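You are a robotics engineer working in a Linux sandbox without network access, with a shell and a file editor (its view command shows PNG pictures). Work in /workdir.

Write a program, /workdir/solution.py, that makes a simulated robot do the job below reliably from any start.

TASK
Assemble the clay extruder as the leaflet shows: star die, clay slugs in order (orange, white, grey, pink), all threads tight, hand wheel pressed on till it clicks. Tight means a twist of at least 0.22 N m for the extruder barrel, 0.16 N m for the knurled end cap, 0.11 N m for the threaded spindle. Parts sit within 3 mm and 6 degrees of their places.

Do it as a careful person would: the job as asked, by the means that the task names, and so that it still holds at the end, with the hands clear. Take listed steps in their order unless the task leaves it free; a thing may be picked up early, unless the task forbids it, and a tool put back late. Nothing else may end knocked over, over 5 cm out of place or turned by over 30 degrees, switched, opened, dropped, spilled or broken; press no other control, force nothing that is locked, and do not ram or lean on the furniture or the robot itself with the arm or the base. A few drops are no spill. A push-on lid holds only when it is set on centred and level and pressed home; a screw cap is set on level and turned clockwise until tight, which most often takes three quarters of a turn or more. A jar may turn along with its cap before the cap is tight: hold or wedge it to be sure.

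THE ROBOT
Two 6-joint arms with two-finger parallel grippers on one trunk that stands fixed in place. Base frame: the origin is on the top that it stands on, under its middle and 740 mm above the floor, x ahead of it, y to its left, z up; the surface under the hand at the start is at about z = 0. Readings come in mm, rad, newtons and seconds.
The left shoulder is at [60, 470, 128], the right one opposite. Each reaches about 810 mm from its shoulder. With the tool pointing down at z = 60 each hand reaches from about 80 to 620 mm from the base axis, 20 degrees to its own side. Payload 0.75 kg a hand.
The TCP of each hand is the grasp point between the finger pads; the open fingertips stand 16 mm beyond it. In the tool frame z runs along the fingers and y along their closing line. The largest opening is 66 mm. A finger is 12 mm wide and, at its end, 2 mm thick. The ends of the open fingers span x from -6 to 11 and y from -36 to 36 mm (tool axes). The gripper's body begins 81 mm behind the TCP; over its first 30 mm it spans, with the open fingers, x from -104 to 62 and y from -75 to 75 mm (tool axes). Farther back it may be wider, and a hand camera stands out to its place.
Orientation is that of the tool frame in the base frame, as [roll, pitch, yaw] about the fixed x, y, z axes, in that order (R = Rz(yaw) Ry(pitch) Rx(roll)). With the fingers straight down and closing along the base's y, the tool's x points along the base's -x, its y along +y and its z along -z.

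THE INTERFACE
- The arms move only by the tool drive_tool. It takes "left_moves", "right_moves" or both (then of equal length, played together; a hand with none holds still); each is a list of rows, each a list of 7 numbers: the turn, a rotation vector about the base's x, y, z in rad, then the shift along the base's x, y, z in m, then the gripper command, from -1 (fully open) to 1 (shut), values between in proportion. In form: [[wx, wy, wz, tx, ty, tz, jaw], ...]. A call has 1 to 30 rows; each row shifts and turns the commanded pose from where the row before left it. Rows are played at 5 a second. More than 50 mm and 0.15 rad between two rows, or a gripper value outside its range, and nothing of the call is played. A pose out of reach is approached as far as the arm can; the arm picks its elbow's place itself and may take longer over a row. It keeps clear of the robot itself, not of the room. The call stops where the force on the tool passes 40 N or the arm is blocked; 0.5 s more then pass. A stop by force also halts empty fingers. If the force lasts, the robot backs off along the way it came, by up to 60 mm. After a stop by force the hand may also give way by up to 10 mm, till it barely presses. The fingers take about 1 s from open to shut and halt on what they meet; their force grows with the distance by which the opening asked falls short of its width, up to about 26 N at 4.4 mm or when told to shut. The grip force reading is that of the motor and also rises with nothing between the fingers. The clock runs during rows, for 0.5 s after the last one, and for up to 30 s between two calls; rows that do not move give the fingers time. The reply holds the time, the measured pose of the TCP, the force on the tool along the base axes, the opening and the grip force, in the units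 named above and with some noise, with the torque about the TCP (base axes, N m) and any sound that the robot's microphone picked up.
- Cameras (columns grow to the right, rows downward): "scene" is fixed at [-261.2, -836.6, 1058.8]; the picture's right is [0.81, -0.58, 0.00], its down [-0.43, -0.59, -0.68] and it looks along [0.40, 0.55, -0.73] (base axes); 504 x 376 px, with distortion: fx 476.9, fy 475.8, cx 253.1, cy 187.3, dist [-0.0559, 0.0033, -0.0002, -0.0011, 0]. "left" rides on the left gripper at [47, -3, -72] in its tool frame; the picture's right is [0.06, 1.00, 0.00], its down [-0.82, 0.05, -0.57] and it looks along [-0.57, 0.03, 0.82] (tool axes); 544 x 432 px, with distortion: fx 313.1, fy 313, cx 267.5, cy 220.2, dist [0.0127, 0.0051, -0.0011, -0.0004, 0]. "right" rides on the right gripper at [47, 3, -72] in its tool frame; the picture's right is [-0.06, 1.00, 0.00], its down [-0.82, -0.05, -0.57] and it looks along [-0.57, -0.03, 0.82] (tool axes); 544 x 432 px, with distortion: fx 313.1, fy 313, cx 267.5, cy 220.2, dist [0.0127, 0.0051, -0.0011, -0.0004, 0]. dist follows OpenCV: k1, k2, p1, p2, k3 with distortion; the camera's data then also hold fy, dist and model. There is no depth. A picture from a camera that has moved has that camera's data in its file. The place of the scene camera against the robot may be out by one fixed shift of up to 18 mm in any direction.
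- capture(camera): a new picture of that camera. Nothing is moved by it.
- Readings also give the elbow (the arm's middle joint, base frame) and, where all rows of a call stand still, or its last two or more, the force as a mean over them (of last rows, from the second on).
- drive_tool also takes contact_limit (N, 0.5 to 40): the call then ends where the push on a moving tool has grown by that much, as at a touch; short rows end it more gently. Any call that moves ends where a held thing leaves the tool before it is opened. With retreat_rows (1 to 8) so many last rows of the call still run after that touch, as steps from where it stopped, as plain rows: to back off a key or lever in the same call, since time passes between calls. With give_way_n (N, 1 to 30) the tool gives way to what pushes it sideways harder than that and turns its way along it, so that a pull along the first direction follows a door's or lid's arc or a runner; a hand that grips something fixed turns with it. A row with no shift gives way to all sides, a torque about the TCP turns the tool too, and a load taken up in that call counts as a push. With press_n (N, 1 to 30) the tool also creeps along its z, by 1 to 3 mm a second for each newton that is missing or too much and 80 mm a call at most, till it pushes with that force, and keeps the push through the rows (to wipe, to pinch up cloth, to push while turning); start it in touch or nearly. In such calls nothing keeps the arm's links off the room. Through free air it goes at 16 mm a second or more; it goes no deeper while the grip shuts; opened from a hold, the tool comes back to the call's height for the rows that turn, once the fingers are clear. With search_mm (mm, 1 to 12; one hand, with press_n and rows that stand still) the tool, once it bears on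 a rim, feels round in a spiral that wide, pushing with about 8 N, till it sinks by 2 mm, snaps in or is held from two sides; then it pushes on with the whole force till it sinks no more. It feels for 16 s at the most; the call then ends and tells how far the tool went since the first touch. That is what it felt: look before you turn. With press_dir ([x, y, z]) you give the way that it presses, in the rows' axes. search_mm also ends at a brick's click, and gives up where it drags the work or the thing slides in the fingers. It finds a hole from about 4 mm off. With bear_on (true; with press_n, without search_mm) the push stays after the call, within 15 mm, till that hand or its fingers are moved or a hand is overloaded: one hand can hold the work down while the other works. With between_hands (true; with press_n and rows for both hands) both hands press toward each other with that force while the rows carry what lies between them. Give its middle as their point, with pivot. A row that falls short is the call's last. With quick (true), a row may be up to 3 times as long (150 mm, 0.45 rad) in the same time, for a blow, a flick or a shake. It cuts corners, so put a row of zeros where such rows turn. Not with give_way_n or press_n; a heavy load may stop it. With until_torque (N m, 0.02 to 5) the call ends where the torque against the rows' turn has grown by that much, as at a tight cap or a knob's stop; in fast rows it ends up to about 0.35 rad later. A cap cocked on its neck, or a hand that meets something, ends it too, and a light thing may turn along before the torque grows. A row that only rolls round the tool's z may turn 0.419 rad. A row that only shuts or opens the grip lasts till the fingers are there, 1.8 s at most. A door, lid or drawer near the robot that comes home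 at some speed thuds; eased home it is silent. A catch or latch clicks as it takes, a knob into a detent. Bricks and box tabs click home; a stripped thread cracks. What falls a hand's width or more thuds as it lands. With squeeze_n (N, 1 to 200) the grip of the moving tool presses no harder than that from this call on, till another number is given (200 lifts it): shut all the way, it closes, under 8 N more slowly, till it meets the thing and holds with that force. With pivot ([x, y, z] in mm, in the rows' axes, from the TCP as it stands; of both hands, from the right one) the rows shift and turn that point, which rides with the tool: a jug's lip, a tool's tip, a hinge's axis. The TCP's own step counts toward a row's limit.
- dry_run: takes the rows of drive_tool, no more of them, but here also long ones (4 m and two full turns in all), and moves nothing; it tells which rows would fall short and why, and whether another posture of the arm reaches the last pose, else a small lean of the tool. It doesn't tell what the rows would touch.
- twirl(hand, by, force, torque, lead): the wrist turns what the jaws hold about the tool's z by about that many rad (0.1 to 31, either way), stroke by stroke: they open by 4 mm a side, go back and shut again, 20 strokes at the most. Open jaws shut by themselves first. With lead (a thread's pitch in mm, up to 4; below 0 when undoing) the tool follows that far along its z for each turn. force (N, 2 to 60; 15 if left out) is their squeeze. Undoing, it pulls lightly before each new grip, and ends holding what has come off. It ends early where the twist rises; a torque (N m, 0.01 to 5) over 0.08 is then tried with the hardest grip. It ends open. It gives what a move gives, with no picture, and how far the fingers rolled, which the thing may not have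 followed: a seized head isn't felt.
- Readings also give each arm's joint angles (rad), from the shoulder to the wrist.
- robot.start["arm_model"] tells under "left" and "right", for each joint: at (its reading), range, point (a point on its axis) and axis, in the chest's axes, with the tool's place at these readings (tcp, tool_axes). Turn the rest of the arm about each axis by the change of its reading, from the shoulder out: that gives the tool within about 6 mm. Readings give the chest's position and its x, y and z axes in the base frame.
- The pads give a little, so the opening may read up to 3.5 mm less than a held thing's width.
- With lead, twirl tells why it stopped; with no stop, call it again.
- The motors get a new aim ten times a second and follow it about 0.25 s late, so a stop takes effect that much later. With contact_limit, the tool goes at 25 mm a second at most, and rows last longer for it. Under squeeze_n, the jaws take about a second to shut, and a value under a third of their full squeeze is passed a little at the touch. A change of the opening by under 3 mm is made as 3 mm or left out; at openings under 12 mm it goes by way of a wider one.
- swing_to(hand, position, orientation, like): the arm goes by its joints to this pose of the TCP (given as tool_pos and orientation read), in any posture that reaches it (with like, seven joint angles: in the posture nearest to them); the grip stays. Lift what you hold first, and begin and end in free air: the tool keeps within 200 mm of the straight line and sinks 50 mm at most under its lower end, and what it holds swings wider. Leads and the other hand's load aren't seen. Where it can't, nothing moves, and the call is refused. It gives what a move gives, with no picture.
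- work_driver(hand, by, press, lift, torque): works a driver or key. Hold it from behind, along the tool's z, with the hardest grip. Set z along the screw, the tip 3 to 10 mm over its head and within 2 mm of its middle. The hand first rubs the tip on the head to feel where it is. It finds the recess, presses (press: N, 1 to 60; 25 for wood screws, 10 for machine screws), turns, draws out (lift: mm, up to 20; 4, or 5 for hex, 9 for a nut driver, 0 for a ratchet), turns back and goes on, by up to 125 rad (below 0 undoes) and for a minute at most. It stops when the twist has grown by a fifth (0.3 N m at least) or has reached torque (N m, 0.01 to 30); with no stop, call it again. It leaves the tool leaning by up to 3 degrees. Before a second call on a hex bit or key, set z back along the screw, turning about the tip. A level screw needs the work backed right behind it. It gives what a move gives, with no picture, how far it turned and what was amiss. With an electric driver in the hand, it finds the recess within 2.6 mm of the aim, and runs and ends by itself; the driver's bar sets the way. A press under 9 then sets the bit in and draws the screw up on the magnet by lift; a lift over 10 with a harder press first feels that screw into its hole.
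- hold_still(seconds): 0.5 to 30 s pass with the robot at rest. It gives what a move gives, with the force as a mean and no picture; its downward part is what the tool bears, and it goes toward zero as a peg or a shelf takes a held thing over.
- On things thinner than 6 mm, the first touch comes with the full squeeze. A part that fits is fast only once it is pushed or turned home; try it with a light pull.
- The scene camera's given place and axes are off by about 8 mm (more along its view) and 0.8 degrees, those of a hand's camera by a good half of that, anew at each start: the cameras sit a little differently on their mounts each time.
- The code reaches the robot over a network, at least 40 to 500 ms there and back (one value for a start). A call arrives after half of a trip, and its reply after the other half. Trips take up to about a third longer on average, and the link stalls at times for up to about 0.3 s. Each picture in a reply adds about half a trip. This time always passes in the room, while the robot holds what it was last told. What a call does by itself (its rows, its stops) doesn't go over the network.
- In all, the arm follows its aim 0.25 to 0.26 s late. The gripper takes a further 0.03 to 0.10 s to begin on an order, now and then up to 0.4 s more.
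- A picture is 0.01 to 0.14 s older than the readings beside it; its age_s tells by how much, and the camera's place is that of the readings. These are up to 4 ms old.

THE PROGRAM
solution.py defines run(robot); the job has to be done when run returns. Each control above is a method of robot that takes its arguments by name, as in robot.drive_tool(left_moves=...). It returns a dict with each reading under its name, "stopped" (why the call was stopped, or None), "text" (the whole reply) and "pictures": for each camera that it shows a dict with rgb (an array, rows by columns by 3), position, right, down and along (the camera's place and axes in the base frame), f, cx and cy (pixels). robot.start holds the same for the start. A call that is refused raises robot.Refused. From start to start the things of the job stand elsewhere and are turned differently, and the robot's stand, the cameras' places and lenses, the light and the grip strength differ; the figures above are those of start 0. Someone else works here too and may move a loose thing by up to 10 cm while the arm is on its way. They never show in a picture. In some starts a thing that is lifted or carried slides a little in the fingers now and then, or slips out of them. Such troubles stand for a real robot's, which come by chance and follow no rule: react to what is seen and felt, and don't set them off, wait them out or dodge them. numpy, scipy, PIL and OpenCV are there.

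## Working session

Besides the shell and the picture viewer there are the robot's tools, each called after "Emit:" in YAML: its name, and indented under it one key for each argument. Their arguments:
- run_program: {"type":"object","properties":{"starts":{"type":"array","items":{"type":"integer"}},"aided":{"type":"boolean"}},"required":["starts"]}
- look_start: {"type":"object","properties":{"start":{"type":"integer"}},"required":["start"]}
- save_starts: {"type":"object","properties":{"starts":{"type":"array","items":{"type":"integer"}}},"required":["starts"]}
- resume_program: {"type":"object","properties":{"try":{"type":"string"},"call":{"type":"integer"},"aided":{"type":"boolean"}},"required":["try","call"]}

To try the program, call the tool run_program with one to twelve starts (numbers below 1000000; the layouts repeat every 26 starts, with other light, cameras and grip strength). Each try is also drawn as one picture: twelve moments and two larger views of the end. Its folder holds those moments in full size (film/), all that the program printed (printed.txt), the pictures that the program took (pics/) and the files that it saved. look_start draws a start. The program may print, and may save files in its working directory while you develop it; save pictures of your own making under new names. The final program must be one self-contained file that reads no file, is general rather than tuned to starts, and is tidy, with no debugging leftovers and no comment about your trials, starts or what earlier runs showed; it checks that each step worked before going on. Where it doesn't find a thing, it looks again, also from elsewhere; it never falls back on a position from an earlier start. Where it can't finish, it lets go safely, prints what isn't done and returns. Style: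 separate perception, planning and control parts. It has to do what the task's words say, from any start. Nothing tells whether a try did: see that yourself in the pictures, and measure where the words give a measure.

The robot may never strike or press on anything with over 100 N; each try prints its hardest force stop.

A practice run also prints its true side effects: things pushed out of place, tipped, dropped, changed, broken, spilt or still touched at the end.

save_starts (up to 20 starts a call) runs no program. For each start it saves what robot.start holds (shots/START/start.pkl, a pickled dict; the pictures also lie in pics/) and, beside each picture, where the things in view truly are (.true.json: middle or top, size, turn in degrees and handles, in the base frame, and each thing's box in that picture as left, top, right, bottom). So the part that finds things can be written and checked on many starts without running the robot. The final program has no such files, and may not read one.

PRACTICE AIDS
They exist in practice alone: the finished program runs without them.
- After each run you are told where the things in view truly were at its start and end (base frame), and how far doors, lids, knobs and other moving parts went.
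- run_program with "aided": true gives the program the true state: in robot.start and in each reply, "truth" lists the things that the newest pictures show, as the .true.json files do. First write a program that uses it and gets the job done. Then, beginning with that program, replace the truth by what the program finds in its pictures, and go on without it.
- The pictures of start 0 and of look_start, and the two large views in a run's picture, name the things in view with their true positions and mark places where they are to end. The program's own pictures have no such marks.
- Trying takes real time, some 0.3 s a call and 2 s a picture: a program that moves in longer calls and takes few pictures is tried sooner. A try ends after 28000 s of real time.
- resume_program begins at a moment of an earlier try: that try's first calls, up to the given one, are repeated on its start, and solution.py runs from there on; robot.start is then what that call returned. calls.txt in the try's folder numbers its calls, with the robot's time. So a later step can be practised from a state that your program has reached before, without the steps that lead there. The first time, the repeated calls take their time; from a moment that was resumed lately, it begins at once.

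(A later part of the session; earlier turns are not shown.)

```bash
cd /workdir/dev; ls; wc -l src/*.py; cat src/10_geometry.py src/20_robot.py src/30_things.py
```

```text
ba.py
ba2.py
base0.py
build.py
c.py
data.py
devlog.py
e1.py
e2.py
e3.py
ed.py
fing.py
fing2.py
fit.py
g4.py
g5.py
geo.py
geo2.py
geo3.py
harness.py
kin.py
lib.py
m.py
mon.sh
mont.py
off.py
sfm.py
src
src_ctx3
src_ctx5
stats.py
t1.py
t2.py
t3.py
t4.py
t5.py
tc.py
tc2.py
td.py
tp.py
x1.py
x2.py
x3.py
x4.py
x5.py
x6.py
x7.py
x8.py
y1.py
  180 src/10_geometry.py
   77 src/20_robot.py
   65 src/30_things.py
  228 src/40_views.py
   99 src/45_fit.py
  276 src/50_find.py
   34 src/55_measure.py
  404 src/60_plan.py
  161 src/70_arm.py
  247 src/80_job.py
  251 src/90_assembly.py
 2022 total
"""Assembles the clay extruder with two arms and their hand cameras.

The file has four parts: models (geometry, robot, things), perception, planning and control.
Lengths are in mm, angles in rad, poses are 4 x 4 matrices in the base frame.
"""
import heapq
import itertools
import math
from dataclasses import dataclass
from functools import cache, partial

import cv2
import numpy as np
from scipy.optimize import least_squares
from scipy.spatial import ConvexHull
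from scipy.spatial.distance import cdist
from scipy.spatial.transform import Rotation


class Trouble(Exception):
    """A step did not work; the message tells what was seen or felt."""


# ======================================================================================
# Models: geometry
# ======================================================================================

DEG = np.pi / 180
UP = np.array([0.0, 0.0, 1.0])


def rot_y(a):
    c, s = math.cos(a), math.sin(a)
    return np.array([[c, 0, s], [0, 1, 0], [-s, 0, c]])


def rot_z(a):
    c, s = math.cos(a), math.sin(a)
    return np.array([[c, -s, 0], [s, c, 0], [0, 0, 1]])


def rot_vec(w):
    return cv2.Rodrigues(np.asarray(w, float))[0]


def vec_rot(R):
    return Rotation.from_matrix(R).as_rotvec()


def pose(p=(0, 0, 0), R=np.eye(3)):
    T = np.eye(4)
    T[:3, :3], T[:3, 3] = R, p
    return T


def inverse(T):
    return pose(-T[:3, :3].T @ T[:3, 3], T[:3, :3].T)


def apply(T, points):
    return np.asarray(points, float) @ T[:3, :3].T + T[:3, 3]


def shifted(T, by):
    return pose(T[:3, 3] + by, T[:3, :3])


def unit(v):
    return v / np.maximum(np.linalg.norm(v, axis=-1, keepdims=True), 1e-9)


def angle_between(a, b):
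    return math.acos(max(-1.0, min(1.0, a @ b / math.sqrt((a @ a) * (b @ b)))))


def wrap(a, period=2 * np.pi):
    return (a + period / 2) % period - period / 2


def turn_onto(a, b):
    """The smallest rotation that takes direction a to direction b."""
    axis = np.cross(a, b)
    if np.linalg.norm(axis) < 1e-6:
        axis = np.cross(a, [0.6, 0.8, 0.0])
    return rot_vec(unit(axis) * angle_between(a, b))


def between(a, b, step):
    """Poses along the straight way from a (left out) to b, about step mm apart."""
    shift, turn = b[:3, 3] - a[:3, 3], vec_rot(b[:3, :3] @ a[:3, :3].T)
    count = 1 + int(max(np.linalg.norm(shift), 150 * np.linalg.norm(turn)) / step)
    return [pose(a[:3, 3] + t * shift, rot_vec(t * turn) @ a[:3, :3]) for t in np.arange(1, count + 1) / count]


def spun(T, angle, about):
    """A pose turned about the upright through a point."""
    return pose(about, rot_z(angle)) @ shifted(T, -np.asarray(about))


def yaw_of(T):
    return float(np.arctan2(T[1, 0], T[0, 0]))


def tilt_of(T):
    return angle_between(T[:3, 2], UP)


def pointing_down(yaw, lean=0.0):
    """Tool axes with the camera looking towards yaw and the fingers leaning that way."""
    return rot_z(yaw) @ rot_y(np.pi - lean)



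def ring(radius, z, sides=48):
    """Corners of a regular polygon about the z axis, the first of them on x."""
    turn = np.arange(sides) * 2 * np.pi / sides
    return np.c_[radius * np.cos(turn), radius * np.sin(turn), np.full(sides, z)]


def edge_pieces(a, b, normal, other_normal):
    """Cuts an edge into short pieces: rows of middle, extent and its two faces' normals."""
    count = int(np.linalg.norm(b - a) / 2.5) + 1
    middles = a + (np.arange(count)[:, None] + 0.5) / count * (b - a)
    return np.c_[middles, np.tile(np.r_[(b - a) / count, normal, other_normal], (count, 1))]


class Solid:
    """A convex body, with the rims of any holes in its ends and any bands round its side."""

    def __init__(self, corners, rims=(), bands=()):
        self.corners = np.asarray(corners, float)
        self.low, self.high = self.corners.min(0), self.corners.max(0)
        hull = ConvexHull(self.corners)
        self.planes = np.unique(hull.equations.round(5), axis=0)
        normals, edges = hull.equations[:, :3], []
        for face, (triangle, neighbours) in enumerate(zip(hull.simplices, hull.neighbors)):
            for k, other in enumerate(neighbours):
                if other > face and normals[face] @ normals[other] < 0.9999:
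                    edges.append(edge_pieces(*self.corners[np.delete(triangle, k)], normals[face], normals[other]))
        for rim in rims:
            normal = UP * np.sign(rim[0, 2] - self.corners[:, 2].mean())
            edges += [edge_pieces(a, b, normal, normal) for a, b in zip(rim, np.roll(rim, 1, axis=0))]
        for band in bands:
            edges += [edge_pieces(a, b, *[unit((a + b) * [1, 1, 0])] * 2) for a, b in zip(band, np.roll(band, 1, axis=0))]
        self.edges = np.vstack(edges)

    def outline(self, eye):
        """Middles and extents of the pieces of edge that show from a place."""
        middle, extent, normal, other = np.split(self.edges, 4, axis=1)
        facing, other_facing = (((eye - middle) * n).sum(1) > 0 for n in (normal, other))
        bend = (normal * other).sum(1)
        shown = (facing != other_facing) | (facing & ((bend < 0.6) | (bend > 0.9999)))
        return middle[shown], extent[shown]

    def distance(self, points):
        """How far points lie outside (at least)."""
        return (points @ self.planes[:, :3].T + self.planes[:, 3]).max(-1)

    def hides(self, points, eye):
        """Which points lie in or behind this body, seen from a place."""
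        at_eye = self.planes[:, :3] @ eye + self.planes[:, 3] + 0.2
        at_point = points @ self.planes[:, :3].T + self.planes[:, 3] + 0.2
        crossing = at_eye / np.where(at_eye == at_point, 1e-9, at_eye - at_point)
        enters = np.where(at_point < at_eye, crossing, 0).max(1)
        leaves = np.where(at_point > at_eye, crossing, 1).min(1)
        return enters < np.minimum(leaves, 1)


def turned(profile, rims=(), bands=()):
    """A body of revolution; its profile, rims and bands are (radius, height) pairs."""
    profile, rims, bands = ([ring(*circle) for circle in circles] for circles in (profile, rims, bands))
    return Solid(np.vstack(profile), rims, bands)


def cylinder(radius, low, high):
    return turned([(radius, low), (radius, high)])


def box(x_range, y_range, z_range, rims=()):
    return Solid(list(itertools.product(x_range, y_range, z_range)), rims)

# ======================================================================================
# Models: the robot
# ======================================================================================

SIDES = {"right": 1, "left": -1}
UPPER_ARM = np.array([60.0, 0.0, 300.0])
FOREARM, HAND = 300.0, 200.0
FULL_OPENING, FINGERTIP = 66.0, 16.0
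PAD_X = 3.0  # the middle of the pads along the tool's x
# Outline of a shut finger as its camera sees it: front edge, tip and outer edge.
FINGER_OUTLINE = np.array([[-18.23, 4.61, -30], [-1.35, -0.13, 15.75], [8.78, 0.08, 16.41], [17.33, 23.12, -30]])


class Kinematics:
    """One arm's joints and its camera mount; calibration fills in offsets and mount."""

    def __init__(self, side, start):
        model = start["arm_model"][side]
        self.mirror = SIDES[side]
        self.shoulder = np.round(start["chest position"]) + model["point"][1]
        self.limits = np.delete(np.array(model["range"]), 2, axis=0)
        self.forget_calibration()

    def forget_calibration(self):
        self.offsets = np.zeros(6)  # true joint angles less the read ones
        roll = Rotation.from_euler("xyz", [-35.0, 0, 90 + 3.43 * self.mirror], degrees=True)
        self.mount = pose([47, 3 * self.mirror, -72], roll.as_matrix())

    def chain(self, q):
        """Elbow, wrist and tool pose at joint angles q."""
        upper = rot_z(self.mirror * q[0]) @ rot_y(q[1])
        fore = upper @ rot_y(q[2])
        tool = fore @ rot_z(self.mirror * q[3]) @ rot_y(q[4]) @ rot_z(self.mirror * q[5])
        elbow = self.shoulder + upper @ UPPER_ARM
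        wrist = elbow + FOREARM * fore[:, 2]
        return elbow, wrist, pose(wrist + HAND * tool[:, 2], tool)

    def tool(self, q):
        return self.chain(q)[2]

    def joints(self, T):
        """Joint angles for a tool pose, elbow up; None if it is too far away."""
        d = T[:3, 3] - HAND * T[:3, 2] - self.shoulder
        upper, bend = np.linalg.norm(UPPER_ARM), np.arctan2(UPPER_ARM[0], UPPER_ARM[2])
        cosine = (d @ d - upper ** 2 - FOREARM ** 2) / (2 * upper * FOREARM)
        if abs(cosine) > 1:
            return None
        knee, azimuth = np.arccos(cosine), np.arctan2(d[1], d[0])
        rise = np.arctan2(np.hypot(d[0], d[1]), d[2])
        rise -= np.arctan2(FOREARM * np.sin(knee), upper + FOREARM * np.cos(knee))
        W = (rot_z(azimuth) @ rot_y(rise + knee)).T @ T[:3, :3]
        return np.array([self.mirror * azimuth, rise - bend, knee + bend,
                         self.mirror * np.arctan2(W[1, 2], W[0, 2]), np.arccos(np.clip(W[2, 2], -1, 1)),
                         self.mirror * np.arctan2(W[2, 1], -W[2, 0])])

    def ease(self, q):
        """How far (rad) a posture is from joint limits, full stretch and a straight wrist."""
        if q is None:
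            return -1.0
        to_limits = np.minimum(q - self.limits[:, 0], self.limits[:, 1] - q).min()
        return float(min(to_limits - 0.1, q[2] - 0.5, q[4] - 0.3, 2.0 - abs(q[3]), q[0] + 0.6, 1.75 - q[0]))

    def reaches(self, T):
        return self.ease(self.joints(T)) > 0

    def bearing(self, point):
        """Direction and level distance of a point from the shoulder."""
        d = np.asarray(point)[:2] - self.shoulder[:2]
        return float(np.arctan2(d[1], d[0])), float(np.hypot(*d))

    def around_shoulder(self, azimuth, radius, height, turn=0.0, lean=0.0):
        """A tool pose given in polar terms; angles count towards the other arm."""
        azimuth, turn = self.mirror * azimuth, self.mirror * turn
        p = self.shoulder[:2] + radius * np.array([np.cos(azimuth), np.sin(azimuth)])
        return pose([*p, height], pointing_down(azimuth + turn, lean))



# ======================================================================================
# Models: the things (each stands on its own z = 0, with its axis along z)
# ======================================================================================

BOARD = np.array([330.0, 880.0, 9.0])
SLUGS = ("orange slug", "white slug", "grey slug", "pink slug")
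SHAPES = {
    "board": [box((-165, 165), (-440, 440), (0, 9))],
    "leaflet": [Solid([(x, y, z) for x, z in ((0, 0), (195, 0), (195, 265)) for y in (-210, 210)])],
    "block": [box((-40, 40), (-40, 40), (0, 45), rims=[ring(5.3, 45)])],
    "stand": [box((-69.3, 69.3), (-59, 59), (0, 10)),
              Solid(np.vstack([ring(32, 10), ring(32, 44)]), rims=[ring(23.7, 44, 6) @ rot_z(30 * DEG)])],
    "holder": [turned([(22, 16.8), (22, 34), (21.2, 35)], rims=[(19, 35)])],
    **dict.fromkeys(("star die", "square die"), [turned([(16, 0), (17, 1), (17, 8), (16, 9)], rims=[(16, 0), (16, 9)])]),
    "barrel": [turned([(16.55, 0), (17.1, 2.5), (17.1, 92.5), (16.55, 95)], rims=[(15.3, 0), (15.3, 95)],
                      bands=[(17.1, 10.7), (17.1, 84.3)])],
    **dict.fromkeys(SLUGS, [turned([(12.45, 0), (14.2, 4), (14.7, 8), (14.2, 12), (12.45, 16)])]),
    "piston": [turned([(13.6, 0), (14, 1.3), (14, 16.7), (13, 18)])],
    "cap": [turned([(22.3, 0), (22.3, 21.5), (21.3, 23)], rims=[(6.6, 23)])],
    "spindle": [turned([(3.5, 0), (4.8, 2), (4.8, 82)]), turned([(13, 82), (14, 83), (14, 95), (13, 96)], rims=[(13, 96)]),
                turned([(4.7, 96), (4.7, 107), (3.8, 108)], rims=[(3.8, 108)])],
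    "wheel": [turned([(27, 0), (27, 13.2), (22, 17), (5, 19)])],
}
BARREL_MOUTH = [cylinder(15.3, 94, 95)]


def height_of(name):
    return max(solid.high[2] for solid in SHAPES[name])


@dataclass(frozen=True)
class Part:
    """Where a part goes and how it is handled."""
    base: str  # what it goes in or on
    seat: float  # how high its foot ends over the stand's
    width: float  # between the pads
    height: float
    tips: float  # how high the fingertips stay when it is taken from above
    squeeze: float
    side_holds: tuple  # heights on its axis at which it can be taken from the side
    either_way_up: bool = False


@dataclass(frozen=True)
class Thread:
    travel: float  # from where the part first rests to its seat
    pitch: float
    tight: float  # N m


# In the leaflet's order.
PARTS = {
    "holder": Part("stand", 28, 44, 35, 21, 20, (25,)),
    "star die": Part("holder", 45, 34, 9, 2.5, 15, (4.5, 6.5), True),
    "barrel": Part("holder", 54, 34, 95, 70, 26, (60, 50, 70), True),
    **{name: Part("barrel", 54 + 16 * i, 27, 16, 4.5, 4, (8.5,), True) for i, name in enumerate(SLUGS)},
    "piston": Part("barrel", 118, 28, 18, 7, 15, (9,)),
    "cap": Part("barrel", 139, 44.5, 23, 7, 20, (12,)),
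    "spindle": Part("cap", 137, 28, 108, 80, 26, (89,)),
    "wheel": Part("spindle", 233, 54, 19, 3, 26, (8,)),
}
THREADS = {"barrel": Thread(6.5, 2, 0.22), "cap": Thread(6, 2, 0.16), "spindle": Thread(20, 5, 0.11)}
BLOCK_FLOOR = 5.0  # how high the spindle's foot stands in the block
```

```bash
cd /workdir/dev; cat src/40_views.py src/45_fit.py
```

```text
# ======================================================================================
# Perception: pictures and self-calibration
# ======================================================================================


def sample(image, uv):
    """Bilinear lookup at pixel places of any shape."""
    flat = np.asarray(uv, np.float32).reshape(-1, 2)
    rows = np.resize(flat, (-(-len(flat) // 1024), 1024, 2))
    values = cv2.remap(image, rows, None, cv2.INTER_LINEAR, borderMode=cv2.BORDER_REPLICATE)
    return values.reshape(-1, *image.shape[2:])[:len(flat)].reshape(*np.shape(uv)[:-1], *image.shape[2:])


def ground_grid(x_range, y_range, step, z):
    x, y = np.meshgrid(np.arange(*x_range, step), np.arange(*y_range, step), indexing="ij")
    return np.stack([x, y, np.full(x.shape, z)], -1).astype(np.float32)


class View:
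    """A picture of a hand camera with the posture that it was taken from."""

    def __init__(self, picture, kin, read_joints, opening):
        self.rgb = np.ascontiguousarray(picture["rgb"])
        self.focal = np.array([picture["f"], picture.get("fy", picture["f"])])
        self.middle = np.array([picture["cx"], picture["cy"]]) - 0.5
        self.dist = np.array(picture.get("dist", np.zeros(5)), float)
        self.kin, self.read_joints, self.opening = kin, read_joints, opening
        self.smooth = cv2.GaussianBlur(self.rgb.astype(np.float32), (0, 0), 0.8)
        self.slopes = [cv2.Scharr(self.smooth, -1, *way, scale=1 / 32) for way in ((1, 0), (0, 1))]
        self.colours = None
        self.place()

    def place(self):
        """Takes over the arm's present calibration and masks the fingers."""
        self.tool = self.kin.tool(self.read_joints + self.kin.offsets)
        self.camera = self.tool @ self.kin.mount
        self.eye = self.camera[:3, 3]
        self.open_area = np.ones(self.rgb.shape[:2], np.uint8)
        front, tip_front, tip_back, back = FINGER_OUTLINE
        outline = np.array([front + 0.7 * (front - tip_front), tip_front, tip_back, back,
                            back + [0, 90, 0], front + [-12, 90, -30]]) + [0, self.opening / 2, 0]
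        for side in (1, -1):
            corners = self.project(apply(self.tool, outline * [1, side, 1]), distorted=False)
            cv2.fillPoly(self.open_area, [np.round(corners).astype(np.int32)], 0)
        self.open_area = cv2.erode(self.open_area, np.ones((7, 7)), borderValue=0)

    def project(self, points, camera=None, distorted=True):
        camera = self.camera if camera is None else camera
        local = (points - camera[:3, 3]) @ camera[:3, :3]
        xy = local[..., :2] / np.maximum(local[..., 2:], 1e-3)
        if distorted:
            xy = np.clip(xy, -3, 3)
            x, y = xy[..., 0], xy[..., 1]
            k1, k2, p1, p2, _ = self.dist
            r = x * x + y * y
            gain = 1 + r * (k1 + k2 * r)
            xy = np.stack([x * gain + 2 * p1 * x * y + p2 * (r + 2 * x * x),
                           y * gain + 2 * p2 * x * y + p1 * (r + 2 * y * y)], -1)
        return xy * self.focal + self.middle

    def directions(self, uv):
        """Unit rays through pixels, in the camera's own axes."""
        K = np.array([[self.focal[0], 0, self.middle[0]], [0, self.focal[1], self.middle[1]], [0, 0, 1]])
        xy = cv2.undistortPoints(np.asarray(uv, float).reshape(-1, 1, 2), K, self.dist).reshape(-1, 2)
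        return unit(np.c_[xy, np.ones(len(xy))])

    def shows(self, uv):
        return sample(self.open_area, uv) > 0


def finger_edges(view, mount):
    """Pixels along both fingers' outlines and the outward normals there."""
    points, ahead, signs = [], [], []
    for side in (1, -1):
        outline = (FINGER_OUTLINE + [0, view.opening / 2, 0]) * [1, side, 1]
        for a, b, steps in ((0, 1, np.linspace(0.1, 0.95, 24)), (1, 2, np.linspace(0.2, 0.8, 6)),
                            (2, 3, np.linspace(0.05, 0.7, 16))):
            points.append(outline[a] + steps[:, None] * (outline[b] - outline[a]))
            ahead.append(points[-1] + unit(outline[b] - outline[a]))
            signs += [side] * len(steps)
    uv = view.project(np.vstack(points), mount)
    along = unit(view.project(np.vstack(ahead), mount) - uv)
    return uv, np.c_[along[:, 1], -along[:, 0]] * np.array(signs)[:, None]


def peak_offset(before, at, after):
    """Where a parabola through three samples peaks, from the middle one."""
    return np.clip(0.5 * (before - after) / np.minimum(before - 2 * at + after, -1e-9), -1, 1)


def find_fingers(views):
    """Locates the fingers in one hand's pictures: a first mount and their outline's pixels."""
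    view = views[0]
    image = np.median([v.smooth.mean(2) for v in views], axis=0).astype(np.float32)
    logs = np.log(image + 10)

    def contrast(mount, gap):
        uv, normal = finger_edges(view, mount)
        return np.minimum(sample(logs, uv + gap * normal) - sample(logs, uv - gap * normal), 0.8).sum()

    mount = view.kin.mount
    for steps, gap in (((np.arange(-10, 11, 2), np.arange(-10, 11, 2), np.arange(-18, 19, 3)), 6),
                       ((np.arange(-2, 2.1, 0.7), np.arange(-2, 2.1, 0.7), np.arange(-4, 4.1, 1)), 2.5)):
        mount = max((mount @ pose(d) for d in itertools.product(*steps)), key=lambda m: contrast(m, gap))
    uv, normal = finger_edges(view, mount)
    reach = np.arange(-6, 6.1, 0.5)
    slope = np.gradient(sample(image, uv[:, None] + reach[:, None] * normal[:, None]), axis=1)
    slope = cv2.GaussianBlur(slope, (5, 1), 1.0)
    best, rows = 1 + slope[:, 1:-1].argmax(1), np.arange(len(uv))
    fine = peak_offset(slope[rows, best - 1], slope[rows, best], slope[rows, best + 1])
    edge = uv + (reach[best] + 0.5 * fine)[:, None] * normal
    inside = np.all((edge > 6) & (edge < np.array(image.shape[::-1]) - 7), axis=1)
    return mount, edge, inside & (slope[rows, best] > 1)


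def track_grain(views, search):
    """Follows specks of the table from picture to picture: rows of view, track, u, v."""
    step, half = 0.8, 14
    grid = ground_grid((60, 640), (-560, 520), step, BOARD[2])
    flats = []
    for view in views:
        uv = view.project(grid).astype(np.float32)
        r, g, b = cv2.split(cv2.GaussianBlur(view.smooth, (0, 0), 2))
        wood = cv2.morphologyEx(((r > 1.06 * g) & (g > 1.04 * b)).astype(np.uint8), cv2.MORPH_CLOSE, np.ones((9, 9)))
        usable = cv2.remap(wood * view.open_area, uv, None, cv2.INTER_NEAREST)
        usable[np.linalg.norm(grid - view.eye, axis=-1) > 500] = 0
        flat = cv2.remap(np.log(view.rgb.mean(2, dtype=np.float32) + 10), uv, None, cv2.INTER_CUBIC)
        flats.append((cv2.GaussianBlur(flat, (0, 0), 1.0) - cv2.GaussianBlur(flat, (0, 0), 5),
                      cv2.erode(usable, np.ones((25, 25)), borderValue=0)))
    rows, count, span = [], 0, half + int(search / step)
    for i, (flat, usable) in enumerate(flats):
        specks = cv2.goodFeaturesToTrack(flat, 70, 0.03, 18, mask=usable, blockSize=7)
        for col, row in [] if specks is None else specks.reshape(-1, 2).astype(int):
            patch = flat[row - half:row + half + 1, col - half:col + half + 1]
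            if patch.shape != (2 * half + 1,) * 2:
                continue
            seen = [(i, grid[row, col])]
            for j, (other, other_usable) in enumerate(flats):
                if j == i or not other_usable[row, col]:
                    continue
                top, left = max(0, row - span), max(0, col - span)
                match = cv2.matchTemplate(other[top:row + span + 1, left:col + span + 1], patch, cv2.TM_CCOEFF_NORMED)
                r, c = np.unravel_index(match.argmax(), match.shape)
                rivals = match.copy()
                rivals[max(0, r - 4):r + 5, max(0, c - 4):c + 5] = 0
                if (match[r, c] > max(0.72, rivals.max() + 0.1) and 0 < r < len(match) - 1
                        and 0 < c < match.shape[1] - 1 and other_usable[top + r + half, left + c + half]):
                    fine = [peak_offset(*match[r - 1:r + 2, c]), peak_offset(*match[r, c - 1:c + 2]), 0]
                    seen.append((j, grid[top + r + half, left + c + half] + step * np.array(fine)))
            if len(seen) > 1:
                rows += [(j, count, *views[j].project(place)) for j, place in seen]
                count += 1
    return np.array(rows).reshape(-1, 4)


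def table_level(heights):
    """The table's height among specks that lie on it or on the board."""
    levels = np.arange(-7, 7.1, 0.5)[:, None]
    misses = np.minimum(np.abs(heights - levels), np.abs(heights - levels - BOARD[2]))
    return levels[np.minimum(misses, 2.5).sum(1).argmin(), 0]


def calibrate(views):
    """Fits both arms' joint offsets and camera mounts to the fingers and the table's grain.

    Returns the tracked specks of the table in the base frame.
    """
    arms = list({id(v.kin): v.kin for v in views}.values())
    arm_of = [arms.index(v.kin) for v in views]
    fingers = []
    for kin in arms:
        own = [v for v in views if v.kin is kin]
        kin.mount, edge, good = find_fingers(own)
        fingers.append((own[0], kin.mount, edge, good))
    spread = np.tile(np.r_[np.array([1.0, 0.5, 0.5, 3, 3, 3]) * DEG, 5, 5, 5, np.full(3, 0.4 * DEG)], len(arms))

    def unpack(x):
        x = (x * spread).reshape(-1, 12)
        return x[:, :6], [f[1] @ pose(d[6:9], rot_vec(d[9:])) for f, d in zip(fingers, x)]

    def intersect(x, levels, trust):
        offsets, mounts = unpack(x)
        cameras = np.array([v.kin.tool(v.read_joints + offsets[a]) @ mounts[a] for v, a in zip(views, arm_of)])
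        rays, eyes = np.einsum("nij,nj->ni", cameras[seen_in, :3, :3], local), cameras[seen_in, :3, 3]
        across = np.eye(3) - rays[:, :, None] * rays[:, None, :]
        A, b = np.add.reduceat(across, first), np.add.reduceat(np.einsum("nij,nj->ni", across, eyes), first)
        A[:, 2, 2] += trust ** 2
        b[:, 2] += trust ** 2 * levels
        points = np.linalg.solve(A, b[..., None])[..., 0]
        return points, np.einsum("nij,nj->ni", across, points[track] - eyes)

    def errors(x, levels, trust):
        points, misses = intersect(x, levels, trust)
        outlines = []
        for (view, _, edge, good), mount in zip(fingers, unpack(x)[1]):
            uv, normal = finger_edges(view, mount)
            outlines.append(((uv - edge) * normal).sum(1)[good])
        return np.concatenate([misses.ravel(), trust * (points[:, 2] - levels), *outlines, 0.5 * x])

    x = np.zeros(len(spread))
    for search, scales in ((45, (8, 2, 0.6)), (12, (0.4,))):
        for view in views:
            view.place()
        rows = track_grain(views, search)
        if len(rows) < 150:
            raise Trouble("the table shows too little grain to calibrate the cameras")
        seen_in, track = rows[:, 0].astype(int), rows[:, 1].astype(int)
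        first = np.flatnonzero(np.diff(track, prepend=-1))
        local = np.vstack([views[j].directions(uv) for j, uv in zip(seen_in, rows[:, 2:])])
        levels, trust = np.full(len(first), BOARD[2] * 0.7), np.full(len(first), 0.05)
        for scale in scales:
            x = least_squares(errors, x, loss="cauchy", f_scale=scale, max_nfev=12, args=(levels, trust)).x
        for _ in range(2):
            points, misses = intersect(x, levels, np.full(len(first), 0.02))
            heights = points[:, 2] - table_level(points[:, 2])
            levels = np.where(heights > BOARD[2] / 2, BOARD[2], 0.0)
            sure = (np.abs(heights - levels) < 2.5) & (np.maximum.reduceat(np.abs(misses).max(1), first) < 1)
            trust = np.where(sure, 0.5, 0.02)
            x = least_squares(errors, x, loss="soft_l1", f_scale=0.3, max_nfev=8, args=(levels, trust)).x
        for kin, offsets, mount in zip(arms, *unpack(x)):
            kin.offsets, kin.mount = offsets, mount
    for view in views:
        view.place()
    if sure.mean() < 0.5:
        raise Trouble("the pictures of the table do not agree with each other")
    return points[sure]



# ======================================================================================
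# Perception: fitting a shape to edges
# ======================================================================================


def visible_outline(shape, T, view, others=()):
    """Pieces of a shape's edges that a view shows: places, pixels, normals and weights.

    others are (shape, pose) pairs that may stand in the way.
    """
    eye = apply(inverse(T), view.eye)
    middles, extents = [], []
    for solid in shape:
        middle, extent = solid.outline(eye)
        for other in shape:
            if other is not solid:
                clear = ~other.hides(middle, eye)
                middle, extent = middle[clear], extent[clear]
        middles.append(middle)
        extents.append(extent)
    points, extents = apply(T, np.vstack(middles)), np.vstack(extents) @ T[:3, :3].T
    uv = view.project(points)
    clear = view.shows(uv) & ((points - view.eye) @ view.camera[:3, 2] > 20)
    for other, place in others:
        back = inverse(place)
        for solid in other:
            clear[clear] = ~solid.hides(apply(back, points[clear]), apply(back, view.eye))
    points, uv = points[clear], uv[clear]
    along = view.project(points + extents[clear] / 2) - view.project(points - extents[clear] / 2)
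    return points, uv, unit(along[:, ::-1] * [1, -1]), np.minimum(np.linalg.norm(along, axis=1) / 3, 1.5)


def edges_across(view, uv, normal, reach):
    """The four clearest edges on each line through a pixel: their offsets and strengths (0 to 1)."""
    steps = np.arange(-int(reach) - 1, int(reach) + 2.0)
    pixels = uv[:, None] + steps[:, None] * normal[:, None]
    du, dv = (sample(slope, pixels) for slope in view.slopes)
    nu, nv = normal.T[:, :, None, None]
    across, along = np.linalg.norm(du * nu + dv * nv, axis=-1), np.linalg.norm(dv * nu - du * nv, axis=-1)
    power = np.maximum(across ** 2 - 3 * along ** 2, 0)
    strength = power / (power + (0.035 * (sample(view.smooth, pixels).mean(-1) + 30)) ** 2) * view.shows(pixels)
    before, at, after = across[:, :-2], across[:, 1:-1], across[:, 2:]
    strength = strength[:, 1:-1] * (at > before) * (at >= after) * (0.5 + 0.5 * at / (at.max(1, keepdims=True) + 1e-6))
    best = np.argsort(-strength, axis=1)[:, :4]
    return [np.take_along_axis(a, best, 1) for a in (steps[1:-1] + peak_offset(before, at, after), strength)]


def edge_evidence(shape, T, views, others, reach, pivot):
    """For each visible piece of edge: pixels moved per change of pose, nearby edges and a weight."""
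    found = []
    for view in views:
        points, uv, normal, weight = visible_outline(shape, T, view, others)
        if len(points) > 5:
            slopes = np.stack([((view.project(points + 0.1 * axis) - uv) * normal).sum(1) * 10 for axis in np.eye(3)], 1)
            pixels = min(4 + reach * np.linalg.norm(slopes, axis=1).max(), 40)
            found.append((np.c_[slopes, np.cross(points - pivot, slopes)], *edges_across(view, uv, normal, pixels), weight))
    return [np.concatenate(column) for column in zip(*found)]


def fit_shape(shape, T, views, spread, others=(), about=None):
    """Moves a shape from a guessed pose onto the edges in some views.

    spread tells how far off the guess may be: three shifts (mm) and three turns (degrees),
    along the axes of the pose about. Returns the pose and the share of its outline that lies on edges.
    """
    about = pose(T[:3, 3]) if about is None else about
    scale = np.kron(np.eye(2), about[:3, :3]) * (np.array(spread, float) * [1, 1, 1, DEG, DEG, DEG])
    guess, x = T, np.zeros(6)
    for reach, widths in ((1.5 * max(spread[:3]), (2.0, 1.4)), (0.5, (1.4, 1.0, 0.8)), (0.0, (0.8, 0.7, 0.7))):
        evidence = edge_evidence(shape, T, views, others, reach, about[:3, 3] + scale[:3] @ x)
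        if not evidence:
            return T, 0.0
        J, offsets, strengths, weights = evidence
        J, step = J @ scale, np.zeros(6)

        def support(moves, width):
            misses = offsets - moves[..., None]
            return misses, strengths * np.exp(-0.5 * (misses / width) ** 2)

        if reach > 0.5:
            pixels = np.sqrt(weights @ J ** 2 / weights.sum())
            counts = np.minimum(np.ceil(1.5 * pixels / 1.8) * (pixels > 1), 12)
            while np.prod(2 * counts + 1) > 3000:
                counts[counts.argmax()] -= 1
            grid = np.array(list(itertools.product(*(np.linspace(-1.5, 1.5, 2 * int(n) + 1) * (n > 0) for n in counts))))
            some = slice(None, None, len(J) // 250 + 1)
            near = strengths[some] * np.exp(-0.125 * (offsets[some] - (grid @ J[some].T)[..., None]) ** 2)
            step = grid[(near.max(-1) @ weights[some] * np.exp(-0.02 * (grid ** 2).sum(1))).argmax()]
        for width in widths * 2:
            misses, votes = support(J @ step, width)
            rows, best = np.arange(len(J)), votes.argmax(1)
            trust = 0.3 * weights * votes[rows, best]
            step = step + np.linalg.solve(J.T @ (trust[:, None] * J) + np.eye(6), J.T @ (trust * misses[rows, best]) - x - step)
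        x = x + step
        change = scale @ x
        T = pose(about[:3, 3] + change[:3], rot_vec(change[3:])) @ shifted(guess, -about[:3, 3])
    return T, float(support(J @ step, 1.0)[1].max(1) @ weights / (weights.sum() + 5))
```

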